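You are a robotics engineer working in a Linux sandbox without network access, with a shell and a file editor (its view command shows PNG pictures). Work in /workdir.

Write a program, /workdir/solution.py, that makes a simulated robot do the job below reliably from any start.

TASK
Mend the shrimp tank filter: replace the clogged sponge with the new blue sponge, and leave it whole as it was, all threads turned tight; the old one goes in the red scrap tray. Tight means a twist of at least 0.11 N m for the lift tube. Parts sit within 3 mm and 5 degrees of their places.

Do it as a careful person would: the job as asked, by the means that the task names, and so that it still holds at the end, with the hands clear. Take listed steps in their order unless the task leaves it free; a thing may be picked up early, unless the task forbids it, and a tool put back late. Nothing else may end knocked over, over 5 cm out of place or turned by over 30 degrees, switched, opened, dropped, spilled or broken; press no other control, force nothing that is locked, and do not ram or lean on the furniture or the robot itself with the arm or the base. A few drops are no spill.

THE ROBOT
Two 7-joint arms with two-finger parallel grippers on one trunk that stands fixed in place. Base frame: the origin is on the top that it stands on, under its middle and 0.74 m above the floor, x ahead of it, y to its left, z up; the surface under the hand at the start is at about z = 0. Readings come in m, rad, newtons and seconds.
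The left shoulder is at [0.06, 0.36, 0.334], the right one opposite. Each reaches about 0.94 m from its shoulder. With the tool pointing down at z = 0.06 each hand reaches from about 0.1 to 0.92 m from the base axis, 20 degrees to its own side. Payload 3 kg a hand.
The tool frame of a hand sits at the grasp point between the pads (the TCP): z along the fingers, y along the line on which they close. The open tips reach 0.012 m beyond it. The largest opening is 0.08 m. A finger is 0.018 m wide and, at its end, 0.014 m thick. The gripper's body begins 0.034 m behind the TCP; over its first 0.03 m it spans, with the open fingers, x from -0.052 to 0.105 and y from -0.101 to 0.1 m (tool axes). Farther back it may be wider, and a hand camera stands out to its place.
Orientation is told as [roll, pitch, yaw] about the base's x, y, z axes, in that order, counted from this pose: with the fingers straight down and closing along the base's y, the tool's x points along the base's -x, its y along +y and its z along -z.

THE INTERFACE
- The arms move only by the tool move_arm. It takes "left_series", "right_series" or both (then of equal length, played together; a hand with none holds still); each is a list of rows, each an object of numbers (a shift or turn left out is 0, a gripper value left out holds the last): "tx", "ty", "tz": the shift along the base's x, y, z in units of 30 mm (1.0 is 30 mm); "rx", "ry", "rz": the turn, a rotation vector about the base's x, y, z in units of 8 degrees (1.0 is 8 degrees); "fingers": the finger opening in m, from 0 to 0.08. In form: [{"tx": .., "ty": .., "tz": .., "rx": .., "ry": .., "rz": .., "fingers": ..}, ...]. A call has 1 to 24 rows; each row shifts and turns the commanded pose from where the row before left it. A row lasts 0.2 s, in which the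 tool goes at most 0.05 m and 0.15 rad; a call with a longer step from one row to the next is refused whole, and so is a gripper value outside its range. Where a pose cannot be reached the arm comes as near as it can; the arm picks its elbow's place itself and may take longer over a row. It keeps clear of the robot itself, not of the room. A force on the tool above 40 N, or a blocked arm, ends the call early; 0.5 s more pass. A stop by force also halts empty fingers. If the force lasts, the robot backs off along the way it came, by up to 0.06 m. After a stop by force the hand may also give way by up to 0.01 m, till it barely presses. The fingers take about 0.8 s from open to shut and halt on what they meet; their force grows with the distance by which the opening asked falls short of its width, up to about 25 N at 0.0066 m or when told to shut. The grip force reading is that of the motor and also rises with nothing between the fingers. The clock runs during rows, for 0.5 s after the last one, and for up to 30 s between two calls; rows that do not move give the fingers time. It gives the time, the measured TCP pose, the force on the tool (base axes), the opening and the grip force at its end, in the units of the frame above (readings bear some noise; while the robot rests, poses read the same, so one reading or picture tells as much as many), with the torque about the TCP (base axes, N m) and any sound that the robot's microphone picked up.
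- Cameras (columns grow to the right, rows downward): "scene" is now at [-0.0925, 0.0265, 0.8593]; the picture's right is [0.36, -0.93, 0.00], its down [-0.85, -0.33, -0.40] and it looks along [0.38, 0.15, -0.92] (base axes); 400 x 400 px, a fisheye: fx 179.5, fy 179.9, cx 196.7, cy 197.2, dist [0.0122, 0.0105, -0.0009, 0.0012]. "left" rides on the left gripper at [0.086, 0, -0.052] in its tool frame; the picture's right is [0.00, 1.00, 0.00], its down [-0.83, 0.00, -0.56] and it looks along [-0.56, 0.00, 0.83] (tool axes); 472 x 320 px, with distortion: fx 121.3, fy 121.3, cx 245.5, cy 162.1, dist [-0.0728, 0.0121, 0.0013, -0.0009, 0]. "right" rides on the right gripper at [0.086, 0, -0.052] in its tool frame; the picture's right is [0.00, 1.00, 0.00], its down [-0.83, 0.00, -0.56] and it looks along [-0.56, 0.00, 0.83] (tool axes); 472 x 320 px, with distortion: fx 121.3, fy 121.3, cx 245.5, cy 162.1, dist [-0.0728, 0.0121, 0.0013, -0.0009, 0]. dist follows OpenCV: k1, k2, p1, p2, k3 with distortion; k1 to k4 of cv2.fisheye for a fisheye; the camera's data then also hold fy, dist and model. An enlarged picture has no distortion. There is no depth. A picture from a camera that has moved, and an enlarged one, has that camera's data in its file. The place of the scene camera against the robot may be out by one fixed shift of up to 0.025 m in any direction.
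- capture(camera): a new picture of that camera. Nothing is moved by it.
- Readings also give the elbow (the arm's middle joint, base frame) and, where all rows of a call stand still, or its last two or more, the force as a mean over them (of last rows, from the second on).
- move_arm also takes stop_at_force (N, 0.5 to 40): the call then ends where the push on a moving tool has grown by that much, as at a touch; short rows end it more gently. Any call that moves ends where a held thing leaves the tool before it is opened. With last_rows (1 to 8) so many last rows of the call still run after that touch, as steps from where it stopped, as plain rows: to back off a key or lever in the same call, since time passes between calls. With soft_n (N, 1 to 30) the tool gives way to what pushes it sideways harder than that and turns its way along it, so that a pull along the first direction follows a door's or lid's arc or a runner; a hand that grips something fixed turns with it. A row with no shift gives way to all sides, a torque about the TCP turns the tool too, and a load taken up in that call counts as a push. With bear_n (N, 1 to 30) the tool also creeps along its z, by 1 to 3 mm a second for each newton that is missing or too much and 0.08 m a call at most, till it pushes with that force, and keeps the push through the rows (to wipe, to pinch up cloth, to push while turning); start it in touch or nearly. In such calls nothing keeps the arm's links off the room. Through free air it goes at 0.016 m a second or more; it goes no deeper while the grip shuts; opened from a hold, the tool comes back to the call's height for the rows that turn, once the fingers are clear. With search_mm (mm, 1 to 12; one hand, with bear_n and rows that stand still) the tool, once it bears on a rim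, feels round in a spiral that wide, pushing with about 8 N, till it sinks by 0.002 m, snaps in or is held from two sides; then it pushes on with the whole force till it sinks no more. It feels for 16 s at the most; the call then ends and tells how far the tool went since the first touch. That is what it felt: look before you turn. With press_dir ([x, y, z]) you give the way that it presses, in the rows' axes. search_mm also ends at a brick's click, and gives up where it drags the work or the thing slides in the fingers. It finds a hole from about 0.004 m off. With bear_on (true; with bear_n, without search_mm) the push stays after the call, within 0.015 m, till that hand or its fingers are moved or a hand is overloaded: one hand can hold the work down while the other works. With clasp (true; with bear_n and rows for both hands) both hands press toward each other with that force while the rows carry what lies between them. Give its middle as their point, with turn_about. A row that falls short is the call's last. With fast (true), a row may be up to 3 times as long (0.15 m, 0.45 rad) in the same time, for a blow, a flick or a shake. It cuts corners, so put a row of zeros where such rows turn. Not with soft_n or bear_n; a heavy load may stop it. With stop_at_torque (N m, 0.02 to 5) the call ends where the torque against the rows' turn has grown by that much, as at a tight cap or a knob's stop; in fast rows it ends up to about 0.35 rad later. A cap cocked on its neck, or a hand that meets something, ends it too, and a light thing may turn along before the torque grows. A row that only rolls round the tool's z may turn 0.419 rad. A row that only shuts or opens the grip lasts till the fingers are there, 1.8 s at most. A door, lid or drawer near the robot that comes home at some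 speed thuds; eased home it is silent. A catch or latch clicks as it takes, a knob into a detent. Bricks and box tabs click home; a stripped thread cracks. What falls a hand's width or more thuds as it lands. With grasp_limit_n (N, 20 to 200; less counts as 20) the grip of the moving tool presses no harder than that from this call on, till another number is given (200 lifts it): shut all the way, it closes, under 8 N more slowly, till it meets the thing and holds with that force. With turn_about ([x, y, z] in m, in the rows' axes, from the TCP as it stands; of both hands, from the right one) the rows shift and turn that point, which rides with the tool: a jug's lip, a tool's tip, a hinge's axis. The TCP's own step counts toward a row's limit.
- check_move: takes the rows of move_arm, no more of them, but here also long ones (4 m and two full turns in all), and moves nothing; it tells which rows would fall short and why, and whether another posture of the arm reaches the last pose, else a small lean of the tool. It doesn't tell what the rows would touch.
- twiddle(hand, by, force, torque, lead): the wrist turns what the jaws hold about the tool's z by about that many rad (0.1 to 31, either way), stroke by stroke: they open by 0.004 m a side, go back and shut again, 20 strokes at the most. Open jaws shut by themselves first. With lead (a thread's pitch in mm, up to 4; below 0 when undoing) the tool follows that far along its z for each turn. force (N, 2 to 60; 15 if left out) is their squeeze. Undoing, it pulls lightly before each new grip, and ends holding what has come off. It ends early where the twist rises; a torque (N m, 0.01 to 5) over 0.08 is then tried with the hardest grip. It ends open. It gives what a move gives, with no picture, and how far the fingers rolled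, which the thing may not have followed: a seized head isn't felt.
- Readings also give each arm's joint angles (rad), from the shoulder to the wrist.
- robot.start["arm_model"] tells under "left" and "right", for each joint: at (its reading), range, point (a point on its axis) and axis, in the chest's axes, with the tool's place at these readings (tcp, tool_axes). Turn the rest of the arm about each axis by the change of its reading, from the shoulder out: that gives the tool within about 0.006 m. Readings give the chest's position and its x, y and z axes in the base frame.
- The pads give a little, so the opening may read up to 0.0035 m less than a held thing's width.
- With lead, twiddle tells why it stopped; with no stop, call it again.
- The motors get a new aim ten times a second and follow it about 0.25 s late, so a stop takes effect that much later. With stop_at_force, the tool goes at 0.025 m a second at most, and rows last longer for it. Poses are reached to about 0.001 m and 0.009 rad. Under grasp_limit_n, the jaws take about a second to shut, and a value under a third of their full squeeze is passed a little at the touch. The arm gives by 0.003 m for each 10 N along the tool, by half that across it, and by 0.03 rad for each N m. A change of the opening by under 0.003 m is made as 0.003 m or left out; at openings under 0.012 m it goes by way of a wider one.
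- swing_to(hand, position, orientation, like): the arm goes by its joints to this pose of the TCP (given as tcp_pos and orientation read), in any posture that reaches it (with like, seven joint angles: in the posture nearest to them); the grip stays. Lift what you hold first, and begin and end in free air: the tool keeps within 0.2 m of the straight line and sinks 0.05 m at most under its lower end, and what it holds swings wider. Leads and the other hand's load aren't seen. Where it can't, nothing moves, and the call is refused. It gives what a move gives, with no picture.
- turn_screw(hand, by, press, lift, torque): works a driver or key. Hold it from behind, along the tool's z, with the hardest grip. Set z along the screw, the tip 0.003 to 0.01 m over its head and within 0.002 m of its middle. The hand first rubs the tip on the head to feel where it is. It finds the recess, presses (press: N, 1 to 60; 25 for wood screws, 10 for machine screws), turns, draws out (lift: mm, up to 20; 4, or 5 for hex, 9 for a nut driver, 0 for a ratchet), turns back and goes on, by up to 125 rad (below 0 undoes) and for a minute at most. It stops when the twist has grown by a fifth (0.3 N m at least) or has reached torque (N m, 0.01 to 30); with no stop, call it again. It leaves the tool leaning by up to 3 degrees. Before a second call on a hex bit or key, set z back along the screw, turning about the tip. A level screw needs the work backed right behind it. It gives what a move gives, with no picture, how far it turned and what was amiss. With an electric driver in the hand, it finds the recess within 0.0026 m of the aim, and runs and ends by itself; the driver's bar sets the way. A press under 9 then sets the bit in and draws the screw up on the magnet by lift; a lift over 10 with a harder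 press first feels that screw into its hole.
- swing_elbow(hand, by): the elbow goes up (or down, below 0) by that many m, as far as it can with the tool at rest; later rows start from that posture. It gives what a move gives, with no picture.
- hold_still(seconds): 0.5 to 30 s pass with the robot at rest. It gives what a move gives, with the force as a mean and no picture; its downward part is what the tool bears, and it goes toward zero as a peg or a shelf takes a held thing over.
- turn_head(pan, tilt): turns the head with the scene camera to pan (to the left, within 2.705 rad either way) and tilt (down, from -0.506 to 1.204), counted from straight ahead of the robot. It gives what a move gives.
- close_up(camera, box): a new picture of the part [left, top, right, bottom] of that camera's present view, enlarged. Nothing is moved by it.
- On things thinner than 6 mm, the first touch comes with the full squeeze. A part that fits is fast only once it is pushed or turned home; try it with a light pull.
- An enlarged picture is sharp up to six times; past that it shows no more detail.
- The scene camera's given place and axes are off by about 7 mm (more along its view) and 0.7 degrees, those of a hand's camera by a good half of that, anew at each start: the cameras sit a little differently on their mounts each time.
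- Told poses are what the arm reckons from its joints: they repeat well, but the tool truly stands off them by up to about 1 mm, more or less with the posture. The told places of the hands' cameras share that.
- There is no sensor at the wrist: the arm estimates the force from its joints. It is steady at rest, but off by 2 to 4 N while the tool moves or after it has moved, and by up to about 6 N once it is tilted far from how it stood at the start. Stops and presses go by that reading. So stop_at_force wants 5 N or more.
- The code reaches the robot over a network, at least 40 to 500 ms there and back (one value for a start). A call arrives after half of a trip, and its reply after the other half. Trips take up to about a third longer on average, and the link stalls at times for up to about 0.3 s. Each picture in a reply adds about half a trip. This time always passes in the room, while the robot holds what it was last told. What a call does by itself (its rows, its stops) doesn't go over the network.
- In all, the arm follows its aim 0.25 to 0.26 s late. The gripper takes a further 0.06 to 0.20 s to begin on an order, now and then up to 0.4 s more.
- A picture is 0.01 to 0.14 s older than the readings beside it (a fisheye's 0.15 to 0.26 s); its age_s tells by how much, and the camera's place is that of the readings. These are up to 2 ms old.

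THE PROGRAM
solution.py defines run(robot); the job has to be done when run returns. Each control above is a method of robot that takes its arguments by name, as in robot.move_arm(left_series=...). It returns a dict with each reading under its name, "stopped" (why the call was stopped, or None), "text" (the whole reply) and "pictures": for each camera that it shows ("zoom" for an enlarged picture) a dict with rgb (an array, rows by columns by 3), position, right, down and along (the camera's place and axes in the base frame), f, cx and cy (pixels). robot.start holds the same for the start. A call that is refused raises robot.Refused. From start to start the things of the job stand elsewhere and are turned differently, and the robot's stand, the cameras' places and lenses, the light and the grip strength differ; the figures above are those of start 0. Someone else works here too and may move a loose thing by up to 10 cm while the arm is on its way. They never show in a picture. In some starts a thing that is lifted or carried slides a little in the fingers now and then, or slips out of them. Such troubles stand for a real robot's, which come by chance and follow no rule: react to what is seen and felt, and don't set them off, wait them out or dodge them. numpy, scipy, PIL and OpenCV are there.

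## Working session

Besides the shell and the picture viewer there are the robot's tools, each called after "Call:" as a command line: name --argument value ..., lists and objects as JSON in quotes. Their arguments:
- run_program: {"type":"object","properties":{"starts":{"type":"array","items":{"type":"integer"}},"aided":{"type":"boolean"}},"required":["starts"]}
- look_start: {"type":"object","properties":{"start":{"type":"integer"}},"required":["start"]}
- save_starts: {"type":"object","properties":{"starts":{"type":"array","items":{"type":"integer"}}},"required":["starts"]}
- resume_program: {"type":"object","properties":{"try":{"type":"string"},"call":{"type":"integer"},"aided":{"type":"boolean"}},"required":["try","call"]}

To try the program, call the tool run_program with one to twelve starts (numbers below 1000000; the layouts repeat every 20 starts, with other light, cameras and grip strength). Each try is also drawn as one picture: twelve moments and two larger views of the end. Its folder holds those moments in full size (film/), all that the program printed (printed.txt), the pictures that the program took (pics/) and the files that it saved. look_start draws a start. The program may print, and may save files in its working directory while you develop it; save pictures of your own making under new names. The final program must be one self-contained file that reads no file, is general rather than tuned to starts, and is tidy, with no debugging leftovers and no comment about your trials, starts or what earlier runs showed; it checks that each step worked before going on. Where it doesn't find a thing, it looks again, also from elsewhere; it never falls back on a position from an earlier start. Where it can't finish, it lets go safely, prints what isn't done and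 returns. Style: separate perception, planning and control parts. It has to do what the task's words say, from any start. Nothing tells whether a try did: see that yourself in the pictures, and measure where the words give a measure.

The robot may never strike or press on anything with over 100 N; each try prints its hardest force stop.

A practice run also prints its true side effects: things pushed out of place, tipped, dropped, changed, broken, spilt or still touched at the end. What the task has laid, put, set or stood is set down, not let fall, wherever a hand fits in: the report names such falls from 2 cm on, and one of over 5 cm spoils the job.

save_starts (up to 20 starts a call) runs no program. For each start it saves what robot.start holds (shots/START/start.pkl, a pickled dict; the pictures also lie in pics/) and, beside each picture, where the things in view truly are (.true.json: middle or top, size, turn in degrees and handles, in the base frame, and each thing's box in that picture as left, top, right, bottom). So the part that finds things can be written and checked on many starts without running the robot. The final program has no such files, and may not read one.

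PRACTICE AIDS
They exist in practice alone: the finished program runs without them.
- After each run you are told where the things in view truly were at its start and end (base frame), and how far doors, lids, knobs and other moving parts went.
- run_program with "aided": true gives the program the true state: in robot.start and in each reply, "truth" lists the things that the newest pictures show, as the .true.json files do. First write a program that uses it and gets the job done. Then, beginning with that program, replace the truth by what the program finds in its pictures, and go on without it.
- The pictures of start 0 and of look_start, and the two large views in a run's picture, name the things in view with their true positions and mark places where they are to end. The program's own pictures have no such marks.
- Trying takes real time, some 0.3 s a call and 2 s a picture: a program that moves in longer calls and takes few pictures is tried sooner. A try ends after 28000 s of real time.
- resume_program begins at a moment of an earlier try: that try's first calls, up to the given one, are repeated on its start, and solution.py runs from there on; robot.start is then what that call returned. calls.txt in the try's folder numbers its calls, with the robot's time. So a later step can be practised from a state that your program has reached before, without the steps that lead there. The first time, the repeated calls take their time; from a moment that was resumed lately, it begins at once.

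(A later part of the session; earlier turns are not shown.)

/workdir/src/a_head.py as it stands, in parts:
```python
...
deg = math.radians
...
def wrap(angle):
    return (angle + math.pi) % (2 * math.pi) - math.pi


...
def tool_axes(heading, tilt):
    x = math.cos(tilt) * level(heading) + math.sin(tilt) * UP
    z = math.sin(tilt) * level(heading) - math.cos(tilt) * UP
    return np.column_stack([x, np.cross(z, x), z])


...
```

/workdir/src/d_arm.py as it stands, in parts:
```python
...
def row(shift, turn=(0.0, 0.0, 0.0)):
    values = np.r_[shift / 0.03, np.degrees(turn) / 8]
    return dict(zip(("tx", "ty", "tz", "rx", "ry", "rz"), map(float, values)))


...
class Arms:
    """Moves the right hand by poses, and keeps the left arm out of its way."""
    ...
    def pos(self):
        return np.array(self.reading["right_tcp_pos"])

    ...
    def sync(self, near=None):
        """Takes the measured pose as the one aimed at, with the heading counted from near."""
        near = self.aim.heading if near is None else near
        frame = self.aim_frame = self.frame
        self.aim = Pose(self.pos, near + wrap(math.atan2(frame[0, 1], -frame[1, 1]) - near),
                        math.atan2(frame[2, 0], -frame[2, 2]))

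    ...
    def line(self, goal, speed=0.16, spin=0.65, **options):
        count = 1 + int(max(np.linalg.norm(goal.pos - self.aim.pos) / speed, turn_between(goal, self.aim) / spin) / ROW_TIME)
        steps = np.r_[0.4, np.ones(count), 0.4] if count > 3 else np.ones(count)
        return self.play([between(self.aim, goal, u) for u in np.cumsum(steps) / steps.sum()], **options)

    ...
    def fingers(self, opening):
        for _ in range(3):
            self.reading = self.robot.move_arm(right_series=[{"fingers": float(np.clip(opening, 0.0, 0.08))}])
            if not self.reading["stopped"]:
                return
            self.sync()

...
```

```bash
cd /workdir && for r in 002 003 004 005 006 007 008; do echo "== $r"; head -c 2500 runs/${r}_start2/printed.txt; done | cut -c1-220
```

```text
== 002
[{'name': 'sponge filter foot', 'centre': [0.234, 0.142, 0.068], 'size': [0.116, 0.116, 0.136], 'yaw': -55.0, 'tilt': 0, 'foot_top_z': [0.0, 0.136]}, {'name': 'filter stone basket', 'centre': [0.234, 0.142, 0.032], 'size
taken
sponge filter leaflet {'name': 'sponge filter leaflet', 'centre': [0.458, 0.272, 0.133], 'size': [0.42, 0.193, 0.265], 'yaw': -38.0, 'tilt': 0, 'foot_top_z': [0.0, 0.265]}
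sponge filter foot {'name': 'sponge filter foot', 'centre': [0.234, 0.142, 0.068], 'size': [0.116, 0.116, 0.136], 'yaw': -55.0, 'tilt': 0, 'foot_top_z': [0.0, 0.136]}
blue sponge {'name': 'blue sponge', 'centre': [0.373, 0.008, 0.018], 'size': [0.056, 0.056, 0.036], 'yaw': 37.0, 'tilt': 0, 'foot_top_z': [0.0, 0.036]}
red scrap tray {'name': 'red scrap tray', 'centre': [0.517, -0.101, 0.015], 'size': [0.14, 0.12, 0.03], 'yaw': -53.0, 'tilt': 0, 'foot_top_z': [0.0, 0.03]}
{'position': array([-0.0921,  0.0179,  0.8578]), 'right': array([ 0.2552, -0.9669,  0.    ]), 'down': array([-0.8934, -0.2358, -0.3824]), 'along': array([ 0.3698,  0.0976, -0.924 ]), 'f': 674.4, 'cx': 319.4, 'cy': 426.9,
{'position': array([-0.0921,  0.0179,  0.8578]), 'right': array([ 0.2552, -0.9669,  0.    ]), 'down': array([-0.8934, -0.2358, -0.3824]), 'along': array([ 0.3698,  0.0976, -0.924== 003
above t 4.3 p [0.2343, 0.1415, 0.2505] o [-0.005, 0.002, 1.231] F [0.8, -0.3, 0.1] T [-0.01, 0.03, 0.22] op 0.0799 0.0 stop None pics []
clock: 4.3
left_tcp_pos: [0.4654, 0.3109, 0.3373]
left_orientation: [0.0, 0.0, 0.0]
left_force: [0.0, 0.0, 0.0]
left_wrist_torque: [0.0, 0.0, 0.0]
left_opening: 0.0799
left_finger_force: 0.1
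left_joint angles: [0.0, -0.431, 0.112, 2.498, 0.054, 1.073, 0.077]
left_elbow: [0.0028, 0.351, 0.6549]
right_tcp_pos: [0.2343, 0.1415, 0.2505]
right_orientation: [-0.005, 0.002, 1.231]
right_force: [0.8, -0.3, 0.1]
right_wrist_torque: [-0.01, 0.03, 0.22]
right_opening: 0.0799
right_finger_force: 0.0
right_joint angles: [0.71, 0.058, 0.531, 2.231, -0.045, 0.864, 0.038]
right_elbow: [0.1011, -0.2702, 0.6451]
right joints allow a turn about the tool's z of: [1.92, -3.665]
chest position: [0.0002, 0.0, 0.3341]
chest axes: [[1.0, 0.0, 0.0], [0.0, 1.0, 0.0], [0.0, 0.0, 1.0]]
head pan, tilt: [0.258, 1.178] 2.6166234016418457
['stopped', 'text', 'clock', 'left_tcp_pos', 'left_orientation', 'left_force', 'left_wrist_torque', 'left_opening', 'left_finger_force', 'left_joint angles', 'left_elbow', 'right_tcp_pos', 'right_orientation', 'right_for
down t 6.4 p [0.2342, 0.1419, 0.1702] o [-0.002, -0.002, 1.239] F [0.1, -0.9, 0.7] T [0.11, 0.1, 0.01] op 0.0799 0.0 stop None pics []
shut t 8.1 p [0.234, 0.1419, 0.1699] o [0.005, 0.0, 1.241] F [-0.8, 1.3, 0.7] T [0.01, 0.18, 0.05] op 0.0207 30.8 stop None pics []
    sponge filter foot {'centre': [0.234, 0.142, 0.068], 'size': [0.116, 0.116, 0.136], 'yaw': -55.0, 'tilt': 0, 'foot_top_z': [0.0, 0.136]}
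    lift tube {'centre': [0.234, 0.142, 0.157], 'size': [0.032, 0.032, 0.07], 'yaw': -55.0, 'tilt': 0, 'foot_top_z': [0.122, 0.192]}
turn t 9.8 p [0.2343, 0.1422, 0.1699] o [0.002, 0.0, 1.379] F [2.2, -0.3, 0.9] T [0.16, 0.06, 0.21] op 0.0207 31.3 stop None pics []
    sponge filter foot {'centre': [0.235, 0.142, 0.068], 'size': [0.116, 0.116, 0.136], 'yaw': -50.0, 'tilt': 0, 'foot_top_z': [0.0, 0.136]}
    lift tube {'centre': [0.235, 0.142, 0.157], 'size': [0.032, 0.032, 0.07], 'yaw': -47.0, 'tilt': 0, 'foot_top_z': [0.122, 0.192]}
turn t 11.6 p [0.2338, 0.1423, 0.1699] o [0.004, -0.001, 1.522] F [-0.2, 1.6, 0.0] T [-0.04, 0.19, -0.04] op 0.0207 31.0 stop None pics []
    sponge fi== 004
above t 4.3 p [0.2343, 0.1415, 0.2505] o [-0.005, 0.002, 1.231] F [0.8, -0.3, 0.1] T [-0.01, 0.03, 0.22] op 0.0799 0.0 stop None pics []
down t 6.1 p [0.2342, 0.1423, 0.1697] o [-0.002, -0.003, 1.239] F [0.5, 0.1, 0.2] T [0.08, 0.24, 0.04] op 0.0799 0.0 stop None pics []
shut t 7.7 p [0.234, 0.1422, 0.17] o [0.003, 0.0, 1.241] F [-1.3, 0.4, 0.4] T [0.13, 0.08, 0.01] op 0.0207 31.1 stop None pics []
turn free t 9.3 p [0.235, 0.1421, 0.1699] o [0.002, 0.0, 1.101] F [0.0, -1.8, 1.4] T [-0.11, 0.11, -0.05] op 0.0207 31.5 stop None pics []

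      foot [0.235, 0.142, 0.068] -58.0 0 tube [0.235, 0.142, 0.157] -63.0 0
turn free t 11.8 p [0.2348, 0.1419, 0.1699] o [0.002, 0.0, 0.963] F [-0.2, 0.5, 0.1] T [-0.28, 0.11, 0.06] op 0.0207 30.9 stop None pics []

      foot [0.235, 0.142, 0.068] -58.0 0 tube [0.235, 0.142, 0.157] -71.0 0
turn free t 13.6 p [0.2346, 0.1424, 0.17] o [0.0, 0.002, 0.82] F [-0.4, -0.2, 1.0] T [-0.24, 0.29, 0.04] op 0.0207 31.3 stop None pics []

      foot [0.235, 0.142, 0.068] -67.0 0 tube [0.235, 0.142, 0.157] -79.0 0
turn free t 15.3 p [0.235, 0.1418, 0.17] o [0.005, -0.003, 0.683] F [-0.8, 0.1, 0.0] T [-0.16, 0.11, 0.03] op 0.0207 30.4 stop None pics []

      foot [0.235, 0.142, 0.068] -74.0 0 tube [0.235, 0.141, 0.157] -87.0 0
bear t 17.1 p [0.2349, 0.1424, 0.1698] o [0.004, -0.003, 0.683] F [-1.4, -4.2, 9.3] T [-0.28, 0.25, 0.01] op 0.0207 31.3 stop None pics []

turn 10 t 18.7 p [0.2349, 0.1426, 0.1698] o [0.003, -0.003, 0.544] F [-1.6, -4.6, 9.5] T [-0.13, 0.28, -0.04] op 0.0207 30.9 stop None pics []

      foot [0.235, 0.142, 0.068] -74.0 0 tube [0.235, 0.142, 0.157] -95.0 0
turn 10 t 20.4 p [0.235, 0.1426, 0.1697] o [0.004, -0.005, 0.408] F [-1.6, -5.2, 9.1] T [-0.24, 0.17, 0.07] op 0.0207 30.8 stop None pics []

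      foot [0.235, 0.142, 0.068] -74.0 0 tube [0.235, 0.142, 0.157] -103.0 0
turn 10 t 22.2 p [0.2351, 0.1431, 0.1696] o [0.004, -0.004, 0.262] F [-2.8, -4.6, 10.6] T [-0.26, 0.02, 0.04] op 0.0207 31.0 stop None pics []

      foot [0.235, 0.142, 0.068] -74.0 0 tube [0.235, 0.142, 0.157] -111.0 0
turn 10 t 23.9 p [0.235, 0.1429, 0.1694] o [0.005, -0.005, 0.126] F [-3.2, -3.2, 9.7] T [-0.06, 0.14, 0.07] op 0.0207 31.2 stop None pics []

      foot [0.235, 0.142, 0.068] -74.0 0 tube [0.235, 0.142, 0.157] -119.0 0
bear t 25.7 p [0.2351, 0.1431, 0.1694] o [0.007, -0.009, 0.126] F [-3.6, -7.2, 20.4] T [-0.02, -0.02, 0.07] op 0.0207 31.3 stop None pics []

turn 20 t 27.3 p [0.2351, 0.1432, 0.1693] o [0.009, -0.009, -0.012] F [-== 005
above t 4.8 p [0.2345, 0.1417, 0.2499] o [-0.002, 0.003, 2.84] F [1.5, 0.0, 0.3] T [-0.17, 0.15, 0.1] op 0.0799 0.0 stop None pics []
still t 6.4 p [0.2343, 0.1419, 0.2505] o [-0.002, 0.003, 2.84] F [1.3, 0.1, 0.1] T [-0.17, 0.16, 0.09] op 0.0799 0.1 stop None pics []
still t 8.0 p [0.2343, 0.1419, 0.2505] o [-0.002, 0.003, 2.84] F [1.2, 0.2, 0.1] T [-0.18, 0.16, 0.11] op 0.0799 0.0 stop None pics []
still t 9.6 p [0.2343, 0.1419, 0.2505] o [-0.002, 0.003, 2.84] F [1.3, 0.1, 0.1] T [-0.16, 0.16, 0.1] op 0.0799 0.1 stop None pics []
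down t 11.4 p [0.2346, 0.1419, 0.1697] o [0.0, 0.003, 2.838] F [0.0, 0.5, 0.3] T [-0.06, 0.01, -0.04] op 0.0799 0.0 stop None pics []
shut t 12.8 p [0.2346, 0.1415, 0.1695] o [0.002, -0.003, 2.84] F [0.0, -0.7, 0.6] T [0.03, 0.05, -0.03] op 0.0209 31.1 stop None pics []
bear t 14.4 p [0.2347, 0.1417, 0.1695] o [0.002, -0.001, 2.838] F [-1.6, -5.6, 12.8] T [-0.06, 0.12, -0.05] op 0.0209 31.1 stop None pics []

turn 0.08 t 15.6 p [0.2347, 0.1416, 0.1695] o [0.002, -0.002, 2.78] F [0.0, -1.0, 0.9] T [-0.01, -0.06, -0.02] op 0.0209 31.2 stop stopped in row 4 (right hand): the torque grew by the amount asked; the commanded pose is
stopped in row 4 (right hand): the torque grew by the amount asked; the commanded pose is now the measured one
      foot [0.234, 0.141, 0.068] -55.0 0 tube [0.234, 0.141, 0.157] -58.0 0
   still t 17.3 p [0.2347, 0.1415, 0.1695] o [0.002, -0.002, 2.78] F [0.4, -0.4, 0.4] T [-0.05, 0.03, -0.02] op 0.0209 30.7 stop None pics []
turn 0.1 t 20.6 p [0.2345, 0.1414, 0.1693] o [0.0, -0.002, 2.492] F [-0.1, -1.7, 1.4] T [-0.09, 0.05, 0.13] op 0.0209 30.3 stop stopped in row 10 (right hand): the torque grew by the amount asked; the commanded pose is n
stopped in row 10 (right hand): the torque grew by the amount asked; the commanded pose is now the measured one
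      foot [0.234, 0.141, 0.068] -55.0 0 tube [0.234, 0.141, 0.157] -75.0 0
   still t 22.3 p [0.2345, 0.1414, 0.1692] o [0.0, -0.003, 2.49] F [0.3, -1.0, 0.0] T [-0.08, 0.06, 0.08] op 0.0209 30.9 stop None pics []
turn 0.12 t 25.7 p [0.2342, 0.1414, 0.169] o [0.0, -0.004, 2.074] F [-2.8, -5.2, 11.1] T [-0.18, 0.14, -0.11] op 0.0209 30.8 stop None pics []

      foot [0.234, 0.142, 0.068] -55.0 0 tube [0.234, 0.142, 0.157] -99.0 0
   still t 27.5 p [0.2342, 0.1415, 0.169] o [0.0, -0.006, 2.074] F [-2.9, -5.0, 11.1] T [-0.17, 0.12, -0.12] op 0.0209 31.3 stop None pics []
turn 0.15 t 29.9 p [0.2346, 0.141== 006
y t 3.9 p [0.4501, 0.0004, 0.45] o [0.75, -0.004, 1.574] F [0.6, -0.8, 0.1] T [0.05, 0.0, 0.05] op 0.0799 0.1 stop None pics []
[0.073, 0.377, 0.632, 1.367, 0.288, 2.032, -0.785]
x t 6.8 p [0.45, -0.0004, 0.4501] o [0.0, 0.752, -0.005] F [0.7, 0.2, 0.7] T [0.0, -0.02, 0.12] op 0.0799 0.0 stop None pics []
[0.808, 0.339, -0.307, 1.346, 0.504, 2.121, 0.609]
-x t 11.9 p [0.45, 0.0001, 0.4499] o [0.002, -0.756, 3.14] F [1.1, -0.2, 0.8] T [0.05, 0.0, 0.02] op 0.0799 0.1 stop None pics []
[0.056, 0.386, 0.656, 1.365, 0.283, 2.035, -2.342]
== 007
above t 4.3 p [0.2338, 0.1418, 0.2506] o [-0.002, 0.0, 1.241] F [0.9, -1.1, 0.0] T [0.07, 0.03, 0.17] op 0.0799 0.0 stop None pics []
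down t 6.1 p [0.2345, 0.1416, 0.1714] o [-0.002, 0.002, 1.239] F [0.8, 0.4, 0.5] T [0.04, 0.27, -0.02] op 0.0799 0.1 stop None pics []
  shut t 7.5 p [0.2344, 0.1414, 0.1711] o [-0.002, 0.002, 1.237] F [0.0, -0.4, 0.8] T [0.08, 0.25, 0.01] op 0.0207 31.3 stop None pics []
  press t 8.7 p [0.2345, 0.1415, 0.1711] o [-0.002, 0.002, 1.237] F [-0.9, -3.3, 8.2] T [0.03, 0.3, 0.0] op 0.0207 31.4 stop None pics []
undo t 14.9 p [0.2348, 0.1427, 0.1725] o [-0.002, 0.005, -1.909] F [0.5, 1.6, 3.2] T [-0.12, 0.09, 0.07] op 0.0207 31.1 stop None pics []

  ease t 16.1 p [0.2345, 0.1419, 0.1728] o [-0.002, 0.008, -1.908] F [1.1, 1.5, -2.8] T [0.04, 0.12, 0.04] op 0.0207 30.9 stop None pics []
      foot [0.234, 0.141, 0.068] -55.0 0 tube [0.234, 0.141, 0.159] 125.0 0
  open t 17.2 p [0.2345, 0.1417, 0.1738] o [0.003, 0.002, -1.899] F [0.6, 0.2, 0.5] T [-0.12, 0.15, 0.03] op 0.0398 0.0 stop None pics []
  back t 19.4 p [0.235, 0.1412, 0.1734] o [0.002, 0.0, 1.229] F [0.2, -0.7, 0.8] T [0.0, 0.09, -0.06] op 0.0398 0.0 stop None pics []
  shut t 20.6 p [0.2347, 0.1413, 0.1734] o [0.002, 0.0, 1.241] F [-1.3, -0.7, 0.3] T [-0.06, -0.07, -0.11] op 0.0207 30.8 stop None pics []
  press t 21.9 p [0.2347, 0.1414, 0.1734] o [0.002, 0.0, 1.241] F [-1.9, -2.5, 5.4] T [-0.09, -0.03, -0.12] op 0.0207 30.7 stop None pics []
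undo t 28.1 p [0.2351, 0.1416, 0.1748] o [0.0, 0.002, -1.903] F [0.4, -2.8, 5.7] T [0.04, 0.25, 0.23] op 0.0207 31.3 stop None pics []

  ease t 29.2 p [0.2345, 0.1411, 0.1749] o [0.0, 0.002, -1.903] F [1.5, 0.3, -5.8] T [-0.03, 0.29, 0.18] op 0.0207 30.4 stop None pics []
      foot [0.234, 0.14, 0.068] -55.0 0 tube [0.234, 0.14, 0.16] -55.0 0
  open t 31.4 p [0.2347, 0.1412, 0.1747] o [0.0, 0.002, -1.903] F [2.0, 0.0, -0.2] T [0.02, 0.34, 0.17] op 0.0398 0.0 stop None pics []
  back t 33.6 p [0.2347, 0.1414, 0.1768] o [0.002, -0.003, 1.236] F [0.3, 0.3, -0.2] T [-0.03, 0.07, 0.05] op 0.0398 0.0 stop None pics []
  shut t 34.8 p [0.2347, 0.1414, 0.1768] o [0.002, -0.003, 1.241] F [0.5, 0.7, -0.7] T [-0.06, 0.06, 0.02] op 0.0207 31.1 stop None pics []
  press t 36.0 p [0.2347, 0.1415, 0.1768] o [0.002, -0.002, 1.241] F [-0.5, -1.9, 6.6] T [-0.13, 0.13, 0.02] op 0.0207 30.2 stop None pics []
undo t 42.2 p [0.2347, 0.1408, 0.1783] o [-0.002, 0.0, -1.9] F [-0.3, -3.4, 5.8] T [-0.1, 0.09, -0.09] op 0.0207 31.5 stop None pics []

  ease== 008
    sponge filter foot {'centre': [0.235, 0.141, 0.068], 'size': [0.116, 0.116, 0.136], 'yaw': -123.0, 'tilt': 0, 'foot_top_z': [0.0, 0.136]}
above t 141.3 p [0.2351, 0.1411, 0.1992] o [0.003, -0.003, -1.906] F [1.5, 0.2, -0.3] T [-0.09, 0.07, -0.2] op 0.0797 0.0 stop None pics []
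[0.335, 0.222, 0.904, 2.264, -0.258, 0.761, -2.96]
down t 144.3 p [0.2353, 0.1416, 0.1248] o [0.002, -0.002, -1.909] F [0.6, 0.5, 0.2] T [-0.02, 0.15, 0.12] op 0.0797 0.1 stop None pics []
shut t 146.0 p [0.2354, 0.1414, 0.1249] o [0.002, -0.002, -1.909] F [0.7, 0.5, 0.2] T [-0.02, 0.17, 0.12] op 0.0287 31.6 stop None pics []
lift t 148.4 p [0.2355, 0.1413, 0.165] o [0.003, -0.002, -1.909] F [-0.6, 0.1, 0.3] T [-0.06, 0.14, -0.03] op 0.0287 31.6 stop None pics []
    filter top plate {'centre': [0.235, 0.141, 0.154], 'size': [0.056, 0.056, 0.016], 'yaw': -124.0, 'tilt': 0, 'foot_top_z': [0.146, 0.162]}
    white sponge {'centre': [0.235, 0.141, 0.093], 'size': [0.056, 0.056, 0.026], 'yaw': -124.0, 'tilt': 0, 'foot_top_z': [0.08, 0.106]}
set t 153.8 p [0.2798, -0.0493, 0.0353] o [-0.005, 0.004, -1.909] F [0.5, 0.5, -0.3] T [-0.09, 0.18, -0.01] op 0.0287 31.0 stop stopped in row 3 (right hand): the force on the tool changed by as much as was asked; the co
    filter top plate {'centre': [0.284, -0.052, 0.008], 'size': [0.056, 0.056, 0.016], 'yaw': -123.0, 'tilt': 0, 'foot_top_z': [0.0, 0.016]}
down t 163.7 p [0.2352, 0.1416, 0.106] o [0.0, -0.003, -1.911] F [0.3, 0.0, -1.1] T [-0.15, 0.19, -0.09] op 0.0797 0.0 stop None pics []
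grip 0.058 t 164.9 p [0.2351, 0.1416, 0.1061] o [0.0, -0.003, -1.911] F [0.3, 0.1, -1.1] T [-0.15, 0.19, -0.09] op 0.0577 0.1 stop None pics []
grip 0.054 t 166.3 p [0.2352, 0.1416, 0.1061] o [0.0, -0.003, -1.911] F [0.4, 0.1, -0.9] T [-0.15, 0.19, -0.09] op 0.054 1.3 stop None pics []
grip 0.051 t 167.4 p [0.2351, 0.1417, 0.1062] o [0.0, -0.003, -1.911] F [0.1, 0.1, -0.5] T [-0.14, 0.22, -0.1] op 0.0507 1.1 stop stopped in row 1 (right hand): the held thing left the tool; the commanded pose is now the
grip 0.048 t 168.4 p [0.235, 0.1416, 0.1062] o [0.0, -0.003, -1.911] F [-0.4, -0.6, -0.8] T [-0.17, 0.17, -0.09] op 0.05 7.3 stop None pics []
grip 0.044 t 169.4 p [0.235, 0.1415, 0.1062] o [0.0, -0.003, -1.909] F [0.1, 0.0, -1.0] T [-0.15, 0.2, -0.09] op 0.0491 19.6 stop None pics []
lift t 171.3 p [0.2347, 0.1412, 0.1092] o [0.0, -0.003, -1.909] F [0.7, -0.9, -1
```

```bash
cd /workdir && grep -v '^$' runs/004_start2/printed.txt | sed -e 's/stop None pics \[\]//' -e 's/ o \[[^]]*\]//' | tail -n +20 | cut -c1-170 | head -70; echo; grep -v '^$' runs/005_start2/printed.txt | grep -E "^turn|foot|bear" | sed -e 's/stop None pics \[\]//' | cut -c1-190
```

```text
      foot [0.235, 0.142, 0.068] -74.0 0 tube [0.235, 0.142, 0.157] -119.0 0
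bear t 25.7 p [0.2351, 0.1431, 0.1694] F [-3.6, -7.2, 20.4] T [-0.02, -0.02, 0.07] op 0.0207 31.3 
turn 20 t 27.3 p [0.2351, 0.1432, 0.1693] F [-2.2, -6.5, 21.2] T [-0.19, -0.09, 0.15] op 0.0207 30.8 
      foot [0.235, 0.142, 0.068] -74.0 0 tube [0.235, 0.142, 0.156] -126.0 0
turn 20 t 29.0 p [0.2352, 0.1432, 0.1692] F [-2.2, -5.1, 21.1] T [-0.31, 0.15, -0.02] op 0.0207 30.9 
      foot [0.235, 0.142, 0.068] -74.0 0 tube [0.235, 0.142, 0.156] -135.0 0
turn 20 t 30.8 p [0.2352, 0.1433, 0.1691] F [-2.4, -6.4, 20.8] T [-0.32, 0.09, -0.05] op 0.0207 31.0 
      foot [0.235, 0.143, 0.068] -74.0 0 tube [0.235, 0.143, 0.156] -142.0 0
turn 20 t 32.5 p [0.2352, 0.1434, 0.1684] F [0.0, -4.4, 15.8] T [-0.15, 0.17, 0.31] op 0.0209 31.1 
      foot [0.235, 0.143, 0.068] -75.0 0 tube [0.235, 0.143, 0.156] -142.0 0
undo t 34.2 p [0.2352, 0.1435, 0.1684] F [-0.8, -4.4, 14.1] T [0.0, 0.16, 0.02] op 0.0209 30.6 
      foot [0.235, 0.143, 0.068] -75.0 0 tube [0.235, 0.143, 0.156] -135.0 0
undo t 36.0 p [0.2353, 0.1435, 0.1685] F [-0.6, -4.6, 14.6] T [0.0, 0.22, -0.05] op 0.0209 30.9 
      foot [0.235, 0.143, 0.068] -75.0 0 tube [0.235, 0.143, 0.156] -127.0 0
undo t 37.8 p [0.2353, 0.1436, 0.1685] F [-1.1, -3.9, 15.3] T [-0.09, 0.15, -0.01] op 0.0209 31.3 
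      foot [0.235, 0.143, 0.068] -74.0 0 tube [0.235, 0.143, 0.157] -119.0 0
undo t 39.5 p [0.2354, 0.1436, 0.1685] F [-1.3, -4.0, 14.6] T [-0.04, 0.09, -0.05] op 0.0209 30.9 
      foot [0.235, 0.143, 0.068] -74.0 0 tube [0.235, 0.143, 0.157] -111.0 0
undo t 41.3 p [0.2354, 0.1435, 0.1686] F [-2.1, -2.2, 14.1] T [-0.17, 0.03, -0.03] op 0.0209 31.6 
      foot [0.235, 0.143, 0.068] -74.0 0 tube [0.235, 0.143, 0.157] -104.0 0
undo t 43.0 p [0.2354, 0.1437, 0.1686] F [0.3, -4.3, 13.9] T [-0.04, 0.2, 0.14] op 0.0209 31.0 
      foot [0.235, 0.143, 0.068] -74.0 0 tube [0.235, 0.143, 0.157] -96.0 0
undo t 44.8 p [0.2355, 0.1437, 0.1686] F [-0.3, -4.3, 13.9] T [0.07, 0.18, -0.02] op 0.0209 31.3 
      foot [0.235, 0.143, 0.068] -74.0 0 tube [0.235, 0.143, 0.157] -88.0 0
undo t 46.5 p [0.2355, 0.1437, 0.1687] F [-1.6, -4.2, 14.3] T [-0.11, 0.19, 0.05] op 0.0209 31.2 
      foot [0.235, 0.143, 0.068] -74.0 0 tube [0.235, 0.143, 0.157] -80.0 0
undo t 48.2 p [0.2356, 0.1438, 0.1687] F [-1.3, -4.4, 16.3] T [-0.13, 0.03, 0.06] op 0.0209 31.2 
      foot [0.235, 0.143, 0.068] -74.0 0 tube [0.235, 0.143, 0.157] -72.0 0
undo t 50.0 p [0.2356, 0.1438, 0.1688] F [-1.9, -4.0, 15.0] T [-0.05, 0.01, 0.13] op 0.0209 31.2 
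      foot [0.235, 0.143, 0.068] -74.0 0 tube [0.236, 0.143, 0.157] -64.0 0

bear t 14.4 p [0.2347, 0.1417, 0.1695] o [0.002, -0.001, 2.838] F [-1.6, -5.6, 12.8] T [-0.06, 0.12, -0.05] op 0.0209 31.1 
turn 0.08 t 15.6 p [0.2347, 0.1416, 0.1695] o [0.002, -0.002, 2.78] F [0.0, -1.0, 0.9] T [-0.01, -0.06, -0.02] op 0.0209 31.2 stop stopped in row 4 (right hand): the torque grew by the amoun
      foot [0.234, 0.141, 0.068] -55.0 0 tube [0.234, 0.141, 0.157] -58.0 0
turn 0.1 t 20.6 p [0.2345, 0.1414, 0.1693] o [0.0, -0.002, 2.492] F [-0.1, -1.7, 1.4] T [-0.09, 0.05, 0.13] op 0.0209 30.3 stop stopped in row 10 (right hand): the torque grew by the amount 
      foot [0.234, 0.141, 0.068] -55.0 0 tube [0.234, 0.141, 0.157] -75.0 0
turn 0.12 t 25.7 p [0.2342, 0.1414, 0.169] o [0.0, -0.004, 2.074] F [-2.8, -5.2, 11.1] T [-0.18, 0.14, -0.11] op 0.0209 30.8 
      foot [0.234, 0.142, 0.068] -55.0 0 tube [0.234, 0.142, 0.157] -99.0 0
turn 0.15 t 29.9 p [0.2346, 0.1415, 0.1691] o [0.0, -0.003, 1.805] F [0.1, -2.0, 2.9] T [-0.27, 0.12, -0.08] op 0.0209 30.6 stop stopped in row 9 (right hand): the torque grew by the amount 
      foot [0.234, 0.142, 0.068] -55.0 0 tube [0.234, 0.142, 0.157] -114.0 0
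turn 0.15 t 33.7 p [0.2326, 0.1436, 0.1688] o [-0.002, -0.011, 1.593] F [-0.3, -0.6, 2.0] T [-0.13, 0.15, -0.04] op 0.0207 30.8 stop stopped in row 8 (right hand): the torque grew by the amo
      foot [0.233, 0.144, 0.068] -57.0 0 tube [0.233, 0.144, 0.156] -125.0 0
turn 0.2 t 36.6 p [0.2323, 0.1437, 0.1688] o [-0.004, -0.013, 1.552] F [-0.8, 0.6, 0.2] T [-0.22, 0.0, 0.0] op 0.0206 30.9 stop stopped in row 3 (right hand): the torque grew by the amount a
      foot [0.232, 0.144, 0.068] -57.0 0 tube [0.232, 0.144, 0.156] -125.0 0
turn 0.2 t 39.4 p [0.232, 0.1443, 0.1688] o [-0.005, -0.014, 1.531] F [-1.3, -2.1, 0.2] T [0.07, -0.1, 0.09] op 0.0206 31.1 stop stopped in row 3 (right hand): the torque grew by the amount 
      foot [0.232, 0.144, 0.068] -58.0 0 tube [0.232, 0.144, 0.156] -125.0 0
turn 0.25 t 42.3 p [0.2315, 0.1457, 0.1685] o [-0.009, -0.019, 1.48] F [0.8, -0.5, 0.8] T [-0.27, 0.09, 0.04] op 0.0209 31.0 stop stopped in row 4 (right hand): the torque grew by the amount
      foot [0.232, 0.145, 0.068] -59.0 0 tube [0.232, 0.145, 0.156] -126.0 0
turn 0.3 t 45.2 p [0.231, 0.147, 0.1685] o [-0.01, -0.024, 1.442] F [-0.1, -2.2, 2.3] T [-0.17, 0.09, 0.08] op 0.0209 30.4 stop stopped in row 3 (right hand): the torque grew by the amount a
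      foot [0.231, 0.147, 0.068] -60.0 0 tube [0.231, 0.147, 0.156] -127.0 0
turn 0.4 t 48.1 p [0.2311, 0.1472, 0.1684] o [-0.01, -0.028, 1.412] F [0.9, -0.3, -0.5] T [-0.19, 0.01, 0.12] op 0.0209 31.0 stop stopped in row 3 (right hand): the torque grew by the amount
      foot [0.231, 0.147, 0.068] -59.0 0 tube [0.231, 0.147, 0.156] -127.0 0
      foot [0.231, 0.147, 0.068] -59.0 0 tube [0.231, 0.147, 0.156] -125.0 0
      foot [0.231, 0.147, 0.068] -59.0 0 tube [0.231, 0.147, 0.156] -123.0 0
      foot [0.231, 0.147, 0.068] -59.0 0 tube [0.231, 0.147, 0.156] -121.0 0
      foot [0.231, 0.147, 0.068] -59.0 0 tube [0.231, 0.147, 0.158] 59.0 0
      foot [0.231, 0.147, 0.068] -59.0 0 tube [0.231, 0.147, 0.159] -122.0 0
      foot [0.231, 0.147, 0.068] -59.0 0 tube [0.231, 0.147, 0.161] 58.0 0
      foot [0.231, 0.147, 0.068] -59.0 0 tube [0.231, 0.147, 0.162] -124.0 0
      foot [0.231, 0.147, 0.068] -59.0 0 tube [0.231, 0.147, 0.162] -117.0 0
      foot [0.232, 0.147, 0.068] -59.0 0 tube [0.232, 0.147, 0.162] -113.0 0
      foot [0.232, 0.147, 0.068] -59.0 0 tube [0.232, 0.147, 0.162] -104.0 0
      foot [0.232, 0.147, 0.068] -59.0 0 tube [0.232, 0.148, 0.163] -97.0 0
      foot [0.232, 0.148, 0.068] -59.0 0 tube [0.232, 0.148, 0.163] -88.0 0
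```

```bash
cd /workdir && cat build.py && cat src/c_plan.py && sed -n '452,470p' runs/015_start42/calls.txt | cut -c1-200
```

```text
import sys
parts=['a_head','b1_fit','b2_find','c_plan','d_arm','e_look','f_job']+sys.argv[1:]
open('/workdir/solution.py','w').write(''.join(open('/workdir/src/%s.py'%p).read() for p in parts))


# ======================================================================================
# Planning
# ======================================================================================

# A part in the hand: the middle of its underside in the tool frame, and the hand's tilt that stands it up.
Hold = namedtuple("Hold", "part offset tilt")

ARM_BASE = Shape(((0.0, 0.065, 0.0, 0.42),), ())


def box_points(box, step):
    ticks = [np.linspace(lo, hi, math.ceil((hi - lo) / step) + 1) for lo, hi in box]
    grid = np.stack(np.meshgrid(*ticks, indexing="ij"), -1)
    skin = np.ones(grid.shape[:3], bool)
    skin[1:-1, 1:-1, 1:-1] = False
    return grid[skin]


def hand_points(opening, hold=None):
    """Points all over the hand and what it holds, in the tool frame."""
    clouds = [box_points(box, 0.03 if box[2, 0] < -0.12 else 0.012) for box in hand_boxes(opening)]
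    if hold:
        clouds.append(hull_points(held_body(hold, np.zeros(3), np.eye(3))))
    return np.vstack(clouds)


def held_body(hold, tool_pos, tool_frame):
    return Body(hold.part.shape, tool_pos + tool_frame @ hold.offset, tool_frame @ tool_axes(0.0, hold.tilt).T)


def hold_of(part, body, tool_pos, tool_frame):
    """How a body sits in the hand once the fingers have centred it."""
    axis = body.axes[:, 2] @ tool_frame
    return Hold(part, (body.pos - tool_pos) @ tool_frame * [1, 0, 1], math.atan2(axis[0], -axis[2]))


def usual_hold(part):
    grip = part.grip
    return Hold(part, np.array([grip.short, 0.0, -grip.height]) @ tool_axes(0.0, grip.tilt), grip.tilt)


def release_opening(part):
    return 0.068 if part.soft else part.grip.wide


def placing(hold, pos, heading):
    """The hand's pose that stands a held part upright at a place."""
    return Pose(pos - tool_axes(heading, hold.tilt) @ hold.offset, heading, hold.tilt)


def placed_points(cloud, pose):
    return pose.pos + cloud @ tool_axes(pose.heading, pose.tilt).T


def between(a, b, u):
    return Pose(a.pos + u * (b.pos - a.pos), a.heading + u * (b.heading - a.heading), a.tilt + u * (b.tilt - a.tilt))


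def raised(pose, height):
    return pose._replace(pos=pose.pos + height * UP)


def turn_between(a, b):
    return math.hypot(a.heading - b.heading, a.tilt - b.tilt)


def corner(a, b):
    """The distance from a block, given the distances beyond two of its faces."""
    return np.hypot(np.maximum(a, 0), np.maximum(b, 0)) + np.minimum(np.maximum(a, b), 0)


def body_gap(body, points):
    local = (points - body.pos) @ body.axes
    out = span(local, 0)
    return min(corner(out - radius, np.maximum(bottom - local[:, 2], local[:, 2] - top)).min()
               for _, radius, bottom, top in body.shape.solids)


def beyond_rim(tray, points):
    """How far outside the tray's rim points lie, as seen from above."""
    sides = np.column_stack([level(tray.azimuth), level(tray.azimuth + math.pi / 2)])
    return (np.abs((points - tray.pos) @ sides) - TRAY_HALF).max(-1)


class World:
    """What is known of where everything is."""

    def __init__(self, start):
        self.left_shoulder, self.right_shoulder = (
            np.add(start["chest position"], start["arm_model"][side]["point"][0]) for side in ("left", "right"))
        self.table = Table()
        self.mapped = False
        self.filter = None
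        self.filter_moved = True
        self.tray = None
        self.stack = [OLD, WHITE, PLATE, TUBE]
        self.loose = {}
        self.hold = None
        self.tube_rise = 0.0
        self.tight = False

    def filter_bodies(self, pos=None):
        pos = self.filter if pos is None else pos
        return [standing(FOOT, pos)] + [standing(part.shape, pos + UP * (part.seat + self.tube_rise * (part is TUBE)))
                                        for part in self.stack]

    def bodies(self, without=()):
        """The filter and the loose parts."""
        fitted = [] if self.filter is None or FOOT in without else self.filter_bodies()
        return fitted + [body for part, body in self.loose.items() if part not in without]

    def draw_map(self):
        covered = [(self.filter, 0.07), (self.tray.pos, 0.085)] + [(body.pos, 0.04) for body in self.loose.values()]
        self.table.settle(self.bodies(), covered)
        self.mapped = True

    def missing(self):
        """The parts whose place is not known."""
        return [part for part in (OLD, *REBUILT)
                if part not in self.stack and part not in self.loose and not (self.hold and self.hold.part is part)]

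    def in_tray(self, pos):
        return self.tray is not None and beyond_rim(self.tray, pos) < -0.015

    def scrapped(self):
        if OLD not in self.loose:
            return False
        centre = middle(OLD, self.loose[OLD])
        return self.in_tray(centre) and centre[2] < TRAY_RIM + 0.006

    def on_stem(self, pos):
        return span(pos, self.filter) < 0.012

    def bearing(self, pos):
        """The direction from the right shoulder to a place."""
        return math.atan2(pos[1] - self.right_shoulder[1], pos[0] - self.right_shoulder[0])

    def clearance(self, points, without=()):
        """The least distance of points from things. Whatever borders the free top is taken as a steep slope."""
        bodies = self.bodies(without) + [standing(ARM_BASE, self.left_shoulder * [1, 1, 0])]
        gaps = [body_gap(body, points) for body in bodies]
        if self.tray is not None:
            out = beyond_rim(self.tray, points)
            gaps.append(corner(np.maximum(out, -0.005 - out), points[:, 2] - TRAY_RIM).min())
        if self.mapped:
            slope = (points[:, 2] + 2 * self.table.room_at(points)) / math.sqrt(5)
            gaps.append(np.maximum(slope, points[:, 2] - 0.28).min())
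        return min(gaps)


def gap_along(world, poses, cloud, without=(), enough=-1.0):
    """The least clearance on the way through poses; it gives up once that falls under enough."""
    gap = 1.0
    for a, b in zip(poses, poses[1:]):
        steps = 1 + int(max(np.linalg.norm(b.pos - a.pos) / 0.015, turn_between(a, b) / 0.12))
        for u in np.linspace(0, 1, steps + 1):
            gap = min(gap, world.clearance(placed_points(cloud, between(a, b, u)), without))
            if gap < enough:
                return gap
    return gap


def clear_routes(world, start, goal, cloud):
    """Routes that rise, cross and come down again without touching anything, the lowest first."""
    wanted = min(0.02, *(world.clearance(placed_points(cloud, p)) - 0.002 for p in (start, goal)))
    low, high = sorted((start.pos[2], goal.pos[2]))
    low = min(high, max(low, 0.12 if abs(start.tilt - goal.tilt) > deg(50) else 0.06))
    for z in [*np.arange(low, high, 0.03), *np.arange(high, max(high, 0.33) + 0.03, 0.03)]:
        a, b = (raised(p, max(0, z - p.pos[2])) for p in (start, goal))
        aside = between(a, b, 0.5).pos
        outward = (aside - world.left_shoulder) * [1, 1, 0]
        aside = aside + outward * max(0, 0.26 / np.linalg.norm(outward) - 1)
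        for turn in ([], [b._replace(pos=a.pos)], [a._replace(pos=b.pos)], [a._replace(pos=aside), b._replace(pos=aside)]):
            route = [start, a, *turn, b, goal]
            if gap_along(world, route, cloud, enough=wanted) >= wanted:
                yield [q for p, q in zip(route, route[1:]) if np.linalg.norm(p.pos - q.pos) + turn_between(p, q) > 1e-6]


def headings(world, pos, tilt):
    """Headings that the wrist may manage at a place, each with how awkward it is."""
    turns, easiest = (range(40, 321, 10), 75) if abs(tilt) > deg(20) else (range(80, 351, 10), 95)
    return [(world.bearing(pos) + deg(turn), 4e-5 * abs(turn - easiest)) for turn in turns]


def rank_poses(world, options, cloud, rise, without=(), least=0.003):
    """Sorts (pose, awkwardness) options by the room that the hand has on its way down."""
    gaps = [gap_along(world, [pose, raised(pose, rise)], cloud, without, least) for pose, _ in options]
    order = sorted(range(len(options)), key=lambda k: options[k][1] - min(gaps[k], 0.022))
    return [options[k][0] for k in order if gaps[k] >= least]


def upright_options(world, hold, pos):
    return [(placing(hold, pos, heading), cost) for heading, cost in headings(world, pos, hold.tilt)]


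def rescue_options(world, part, body):
    """Grips for a part that has fallen over or is hemmed in, from which it can be stood up elsewhere."""
    lean, cloud = lean_of(body), hand_points(part.grip.wide)
    if lean < deg(8):
        ways = [(heading, 0.0) for heading, _ in headings(world, body.pos, 0.0)]
    else:
        toward = math.atan2(body.axes[1, 2], body.axes[0, 2])
        least = world.bearing(body.pos) + deg(20)
        ways = [(least + (toward + half * math.pi - least) % (2 * math.pi), sign * lean) for half, sign in ((0, 1), (1, -1))]
    options = []
    for heading, swing in ways:
        for tilt in map(deg, range(-35, 61, 5) if swing else (0, 20)):
            pose = Pose(body.pos + body.axes[:, 2] * part.grip.height, heading, tilt)
            lift = max(0.0, 0.003 - placed_points(cloud, pose)[:, 2].min())
            pose = raised(pose, lift)
            after = placing(hold_of(part, body, pose.pos, tool_axes(heading, tilt)), np.zeros(3), 0.0)
            if lift < 0.007 and deg(-45) < tilt + swing < deg(80) and placed_points(cloud, after)[:, 2].min() > 0.003:
                options.append((pose, 0.3 * lift + 0.004 * (abs(tilt) + 2 * max(0.0, -tilt - swing))))
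    return options


def fit_for_stem(world, hold):
    """Whether a part, held as it is, can be taken right down the stem."""
    part = hold.part
    pose = placing(hold, world.filter + UP * part.seat, 0.0)
    height, off_axis = pose.pos[2] - part.seat, span(pose.pos, world.filter)
    if not part.soft:
        return abs(hold.tilt) < deg(10) and off_axis < 0.005 and -0.008 < height - part.grip.height < 0.012
    gap = body_gap(standing(FOOT, world.filter), placed_points(hand_points(part.grip.on_stem), pose))
    return gap > 0.001 and off_axis < 0.009 and 0.015 < height < part.height + 0.001


def free_spots(world, part):
    """Places on the bare table to lay a part aside, near the filter but with room for the hand."""
    spots = world.table.cells[::3]
    reach = span(spots, world.right_shoulder)
    margins = [world.table.room_at(spots) - 0.11, reach - 0.36, 0.72 - reach, span(spots, world.left_shoulder) - 0.24,
               span(spots, 0) - 0.23, span(spots, world.filter) - 0.16,
               span(spots, world.tray.pos) - (0.16 if part is TUBE else 0.14)]
    margins += [span(spots, body.pos) - (0.15 if TUBE in (part, other) else 0.125) for other, body in world.loose.items()]
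    cost = span(spots, world.filter) - 20 * np.minimum(np.min(margins, axis=0), 0)
    for _ in range(4):
        spot = spots[cost.argmin()]
        yield spot
        cost = cost + 10 * (span(spots, spot) < 0.06)


def tray_options(world, hold):
    """Poses that set the held sponge on the tray's floor, or a little short of it if the rim is in the way."""
    along, across = level(world.tray.azimuth), level(world.tray.azimuth + math.pi / 2)
    options = []
    for a in (-0.02, 0.0, 0.02):
        for b in (-0.012, 0.0, 0.012):
            for short in (0.0, 0.005):
                pos = world.tray.pos + a * along + b * across + UP * (TRAY_FLOOR + short)
                options += [(pose, cost + 0.05 * math.hypot(a, b) + 1.5 * short)
                            for pose, cost in upright_options(world, hold, pos)[:9]]
    return options
452 533.4 s close_up
453 534.4 s move_arm
454 537.8 s move_arm
455 537.9 s close_up
456 539.1 s move_arm
457 540.1 s move_arm
458 547.9 s move_arm
459 550.3 s move_arm
460 551.2 s move_arm
461 552.2 s move_arm
462 552.3 s close_up
463 553.3 s move_arm
464 556.7 s move_arm
465 556.8 s close_up
466 558.2 s move_arm
467 559.2 s move_arm
468 564.4 s move_arm
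469 565.4 s move_arm
470 566.4 s move_arm
```

```bash
cd /workdir && cat > src/x_exp.py <<'EOF'

def run(robot):
    arms = Arms(robot)
    tight = arms.pos[1] > 0.2
    arms.sync(deg(357 if tight else 410))
    high = arms.aim.heading
    def truth(tag):
        r = arms.reading
        t = {x['name']: x for x in robot.close_up(camera='right', box=[130, 60, 340, 260]).get('truth', [])}
        f, u = t.get('sponge filter foot'), t.get('lift tube')
        print(tag, 'h%d' % math.degrees(Rotation.from_matrix(arms.frame @ tool_axes(high, 0).T).as_rotvec()[2]), 'z%.4f' % arms.pos[2], 'F', r['right_force'], 'T%.2f' % r['right_wrist_torque'][2], 'g%.0f' % arms.squeeze,
              'foot', f['centre'][:2], f['yaw'], 'tube', u['centre'][2], u['yaw'], 'rel', round(math.degrees(wrap(deg(u['yaw'] - f['yaw'])))), (r['stopped'] or '')[:60], [v for k, v in r.items() if 'sound' in k])
    def turn(angle, count, **kw):
        arms.reading = robot.move_arm(right_series=[row(np.zeros(3), (0, 0, -deg(angle)))] * count, **kw)
    for stroke in range(3 if tight else 2):
        start = arms.aim
        arms.fingers(0.0); truth('shut')
        turn(0, 3, bear_n=16); truth('bear')
        if not tight and stroke == 0:
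            turn(7.5, 22, bear_n=16); truth('run')
        for k in range(10):
            turn(8, 1, bear_n=16); truth('step')
        arms.fingers(0.04); truth('open')
        arms.sync(high - deg(120))
        arms.line(arms.aim._replace(heading=high, tilt=0.0, pos=np.r_[arms.pos[:2], 0.17]), spin=1.5)
EOF
python3 build.py x_exp
```

```text
(no output)
```

Call:
resume_program --try "015_start56" --call 584 --aided true

```text
start 56: the program ran to its end; ended at 775 s after 81 calls; force stops 0; side effects: none; picture: runs/016_start56/film.png
truly, at the start (base frame, m): sponge filter foot middle [0.196, 0.266, 0.068], turned -75.0 degrees; filter stone basket middle [0.196, 0.266, 0.032], turned -75.0 degrees; blue sponge middle [0.258, 0.12, 0.018], turned 140.0 degrees; white sponge middle [0.196, 0.266, 0.093], turned -75.0 degrees; filter top plate middle [0.196, 0.266, 0.114], turned -75.0 degrees; lift tube middle [0.196, 0.266, 0.157], turned -75.0 degrees; clogged sponge middle [0.196, 0.266, 0.062], turned -75.0 degrees; filter scrap top [0.435, 0.015, 0.004], turned -28.0 degrees; sponge filter leaflet middle [0.371, 0.442, 0.133], turned -50.0 degrees; red scrap tray middle [0.435, 0.015, 0.015], turned -28.0 degrees
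truly, at the end (base frame, m): sponge filter foot middle [0.204, 0.28, 0.068], turned -94.0 degrees; filter stone basket middle [0.205, 0.28, 0.032], turned -94.0 degrees; blue sponge middle [0.204, 0.281, 0.062], turned 113.0 degrees; white sponge middle [0.204, 0.281, 0.093], turned 112.0 degrees; filter top plate middle [0.205, 0.281, 0.114], turned -116.0 degrees; lift tube middle [0.204, 0.28, 0.157], turned -58.0 degrees; clogged sponge middle [0.432, 0.013, 0.022], turned -106.0 degrees; filter scrap top [0.435, 0.015, 0.004], turned -28.0 degrees; sponge filter leaflet middle [0.371, 0.442, 0.133], turned -50.0 degrees; red scrap tray middle [0.435, 0.015, 0.015], turned -28.0 degrees
0.00 g40 foot [0.203, 0.278] -73.0 tube 0.157 5.0 rel 78  []
step h-7 z0.1610 F [-1.4, -8.2, 16.7] T-0.01 g40 foot [0.203, 0.279] -73.0 tube 0.157 -3.0 rel 70  []
step h-15 z0.1610 F [-0.6, -8.3, 16.0] T-0.08 g40 foot [0.203, 0.279] -73.0 tube 0.157 -11.0 rel 62  []
step h-23 z0.1609 F [-1.6, -7.6, 15.8] T0.05 g40 foot [0.203, 0.279] -73.0 tube 0.157 -18.0 rel 55  []
step h-32 z0.1608 F [-2.6, -6.8, 15.4] T0.00 g40 foot [0.203, 0.279] -73.0 tube 0.156 -27.0 rel 46  []
step h-39 z0.1608 F [-1.5, -6.5, 16.3] T-0.12 g40 foot [0.203, 0.279] -73.0 tube 0.156 -34.0 rel 39  []
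step h-48 z0.1607 F [-2.4, -6.3, 15.6] T-0.04 g40 foot [0.202, 0.279] -73.0 tube 0.156 -42.0 rel 31  []
step h-55 z0.1607 F [-3.3, -7.3, 16.4] T-0.09 g40 foot [0.202, 0.279] -73.0 tube 0.156 -50.0 rel 23  []
step h-63 z0.1606 F [-2.7, -7.9, 16.1] T-0.02 g40 foot [0.202, 0.279] -74.0 tube 0.156 -58.0 rel 16  []
step h-71 z0.1603 F [-2.6, -5.4, 14.3] T-0.01 g40 foot [0.202, 0.279] -74.0 tube 0.156 -66.0 rel 8  []
step h-79 z0.1603 F [-3.3, 1.6, 13.9] T0.16 g40 foot [0.202, 0.282] -77.0 tube 0.156 -70.0 rel 7  []
open h-79 z0.1601 F [-1.0, -0.2, -0.1] T-0.05 g0 foot [0.202, 0.282] -77.0 tube 0.157 -70.0 rel 7  []
shut h0 z0.1617 F [-0.9, -1.3, -0.2] T-0.10 g40 foot [0.202, 0.277] -76.0 tube 0.156 -60.0 rel 16  []
bear h0 z0.1617 F [-1.1, -7.8, 18.4] T-0.14 g40 foot [0.202, 0.278] -76.0 tube 0.157 -59.0 rel 17  []
step h-8 z0.1618 F [-2.4, -9.0, 15.5] T-0.05 g41 foot [0.202, 0.278] -76.0 tube 0.157 -67.0 rel 9  []
step h-16 z0.1614 F [-4.5, 1.6, 12.9] T0.10 g40 foot [0.2, 0.281] -81.0 tube 0.156 -75.0 rel 6  []
step h-24 z0.1612 F [0.0, 3.2, 13.2] T0.41 g40 foot [0.203, 0.281] -89.0 tube 0.156 -82.0 rel 7  []
step h-31 z0.1610 F [0.1, 2.2, 15.3] T0.49 g40 foot [0.203, 0.281] -89.0 tube 0.156 -83.0 rel 6  []
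step h-39 z0.1605 F [-0.6, 2.5, 13.3] T0.39 g40 foot [0.203, 0.281] -90.0 tube 0.156 -84.0 rel 6  []
step h-47 z0.1603 F [-2.2, 3.8, 16.7] T0.53 g40 foot [0.203, 0.281] -90.0 tube 0.156 -84.0 rel 6  []
step h-55 z0.1599 F [-1.9, 1.6, 15.5] T0.33 g40 foot [0.203, 0.281] -90.0 tube 0.156 -84.0 rel 6  []
step h-63 z0.1598 F [0.1, 0.0, 14.9] T0.44 g40 foot [0.203, 0.281] -90.0 tube 0.156 -84.0 rel 6  []
step h-71 z0.1597 F [-2.1, 0.8, 13.9] T0.38 g40 foot [0.203, 0.281] -91.0 tube 0.156 -85.0 rel 6  []
step h-79 z0.1593 F [1.6, 1.6, 15.8] T0.54 g40 foot [0.204, 0.28] -94.0 tube 0.156 -88.0 rel 6  []
open h-79 z0.1592 F [0.3, 1.7, 0.0] T0.08 g0 foot [0.204, 0.28] -94.0 tube 0.157 -88.0 rel 6  []
```

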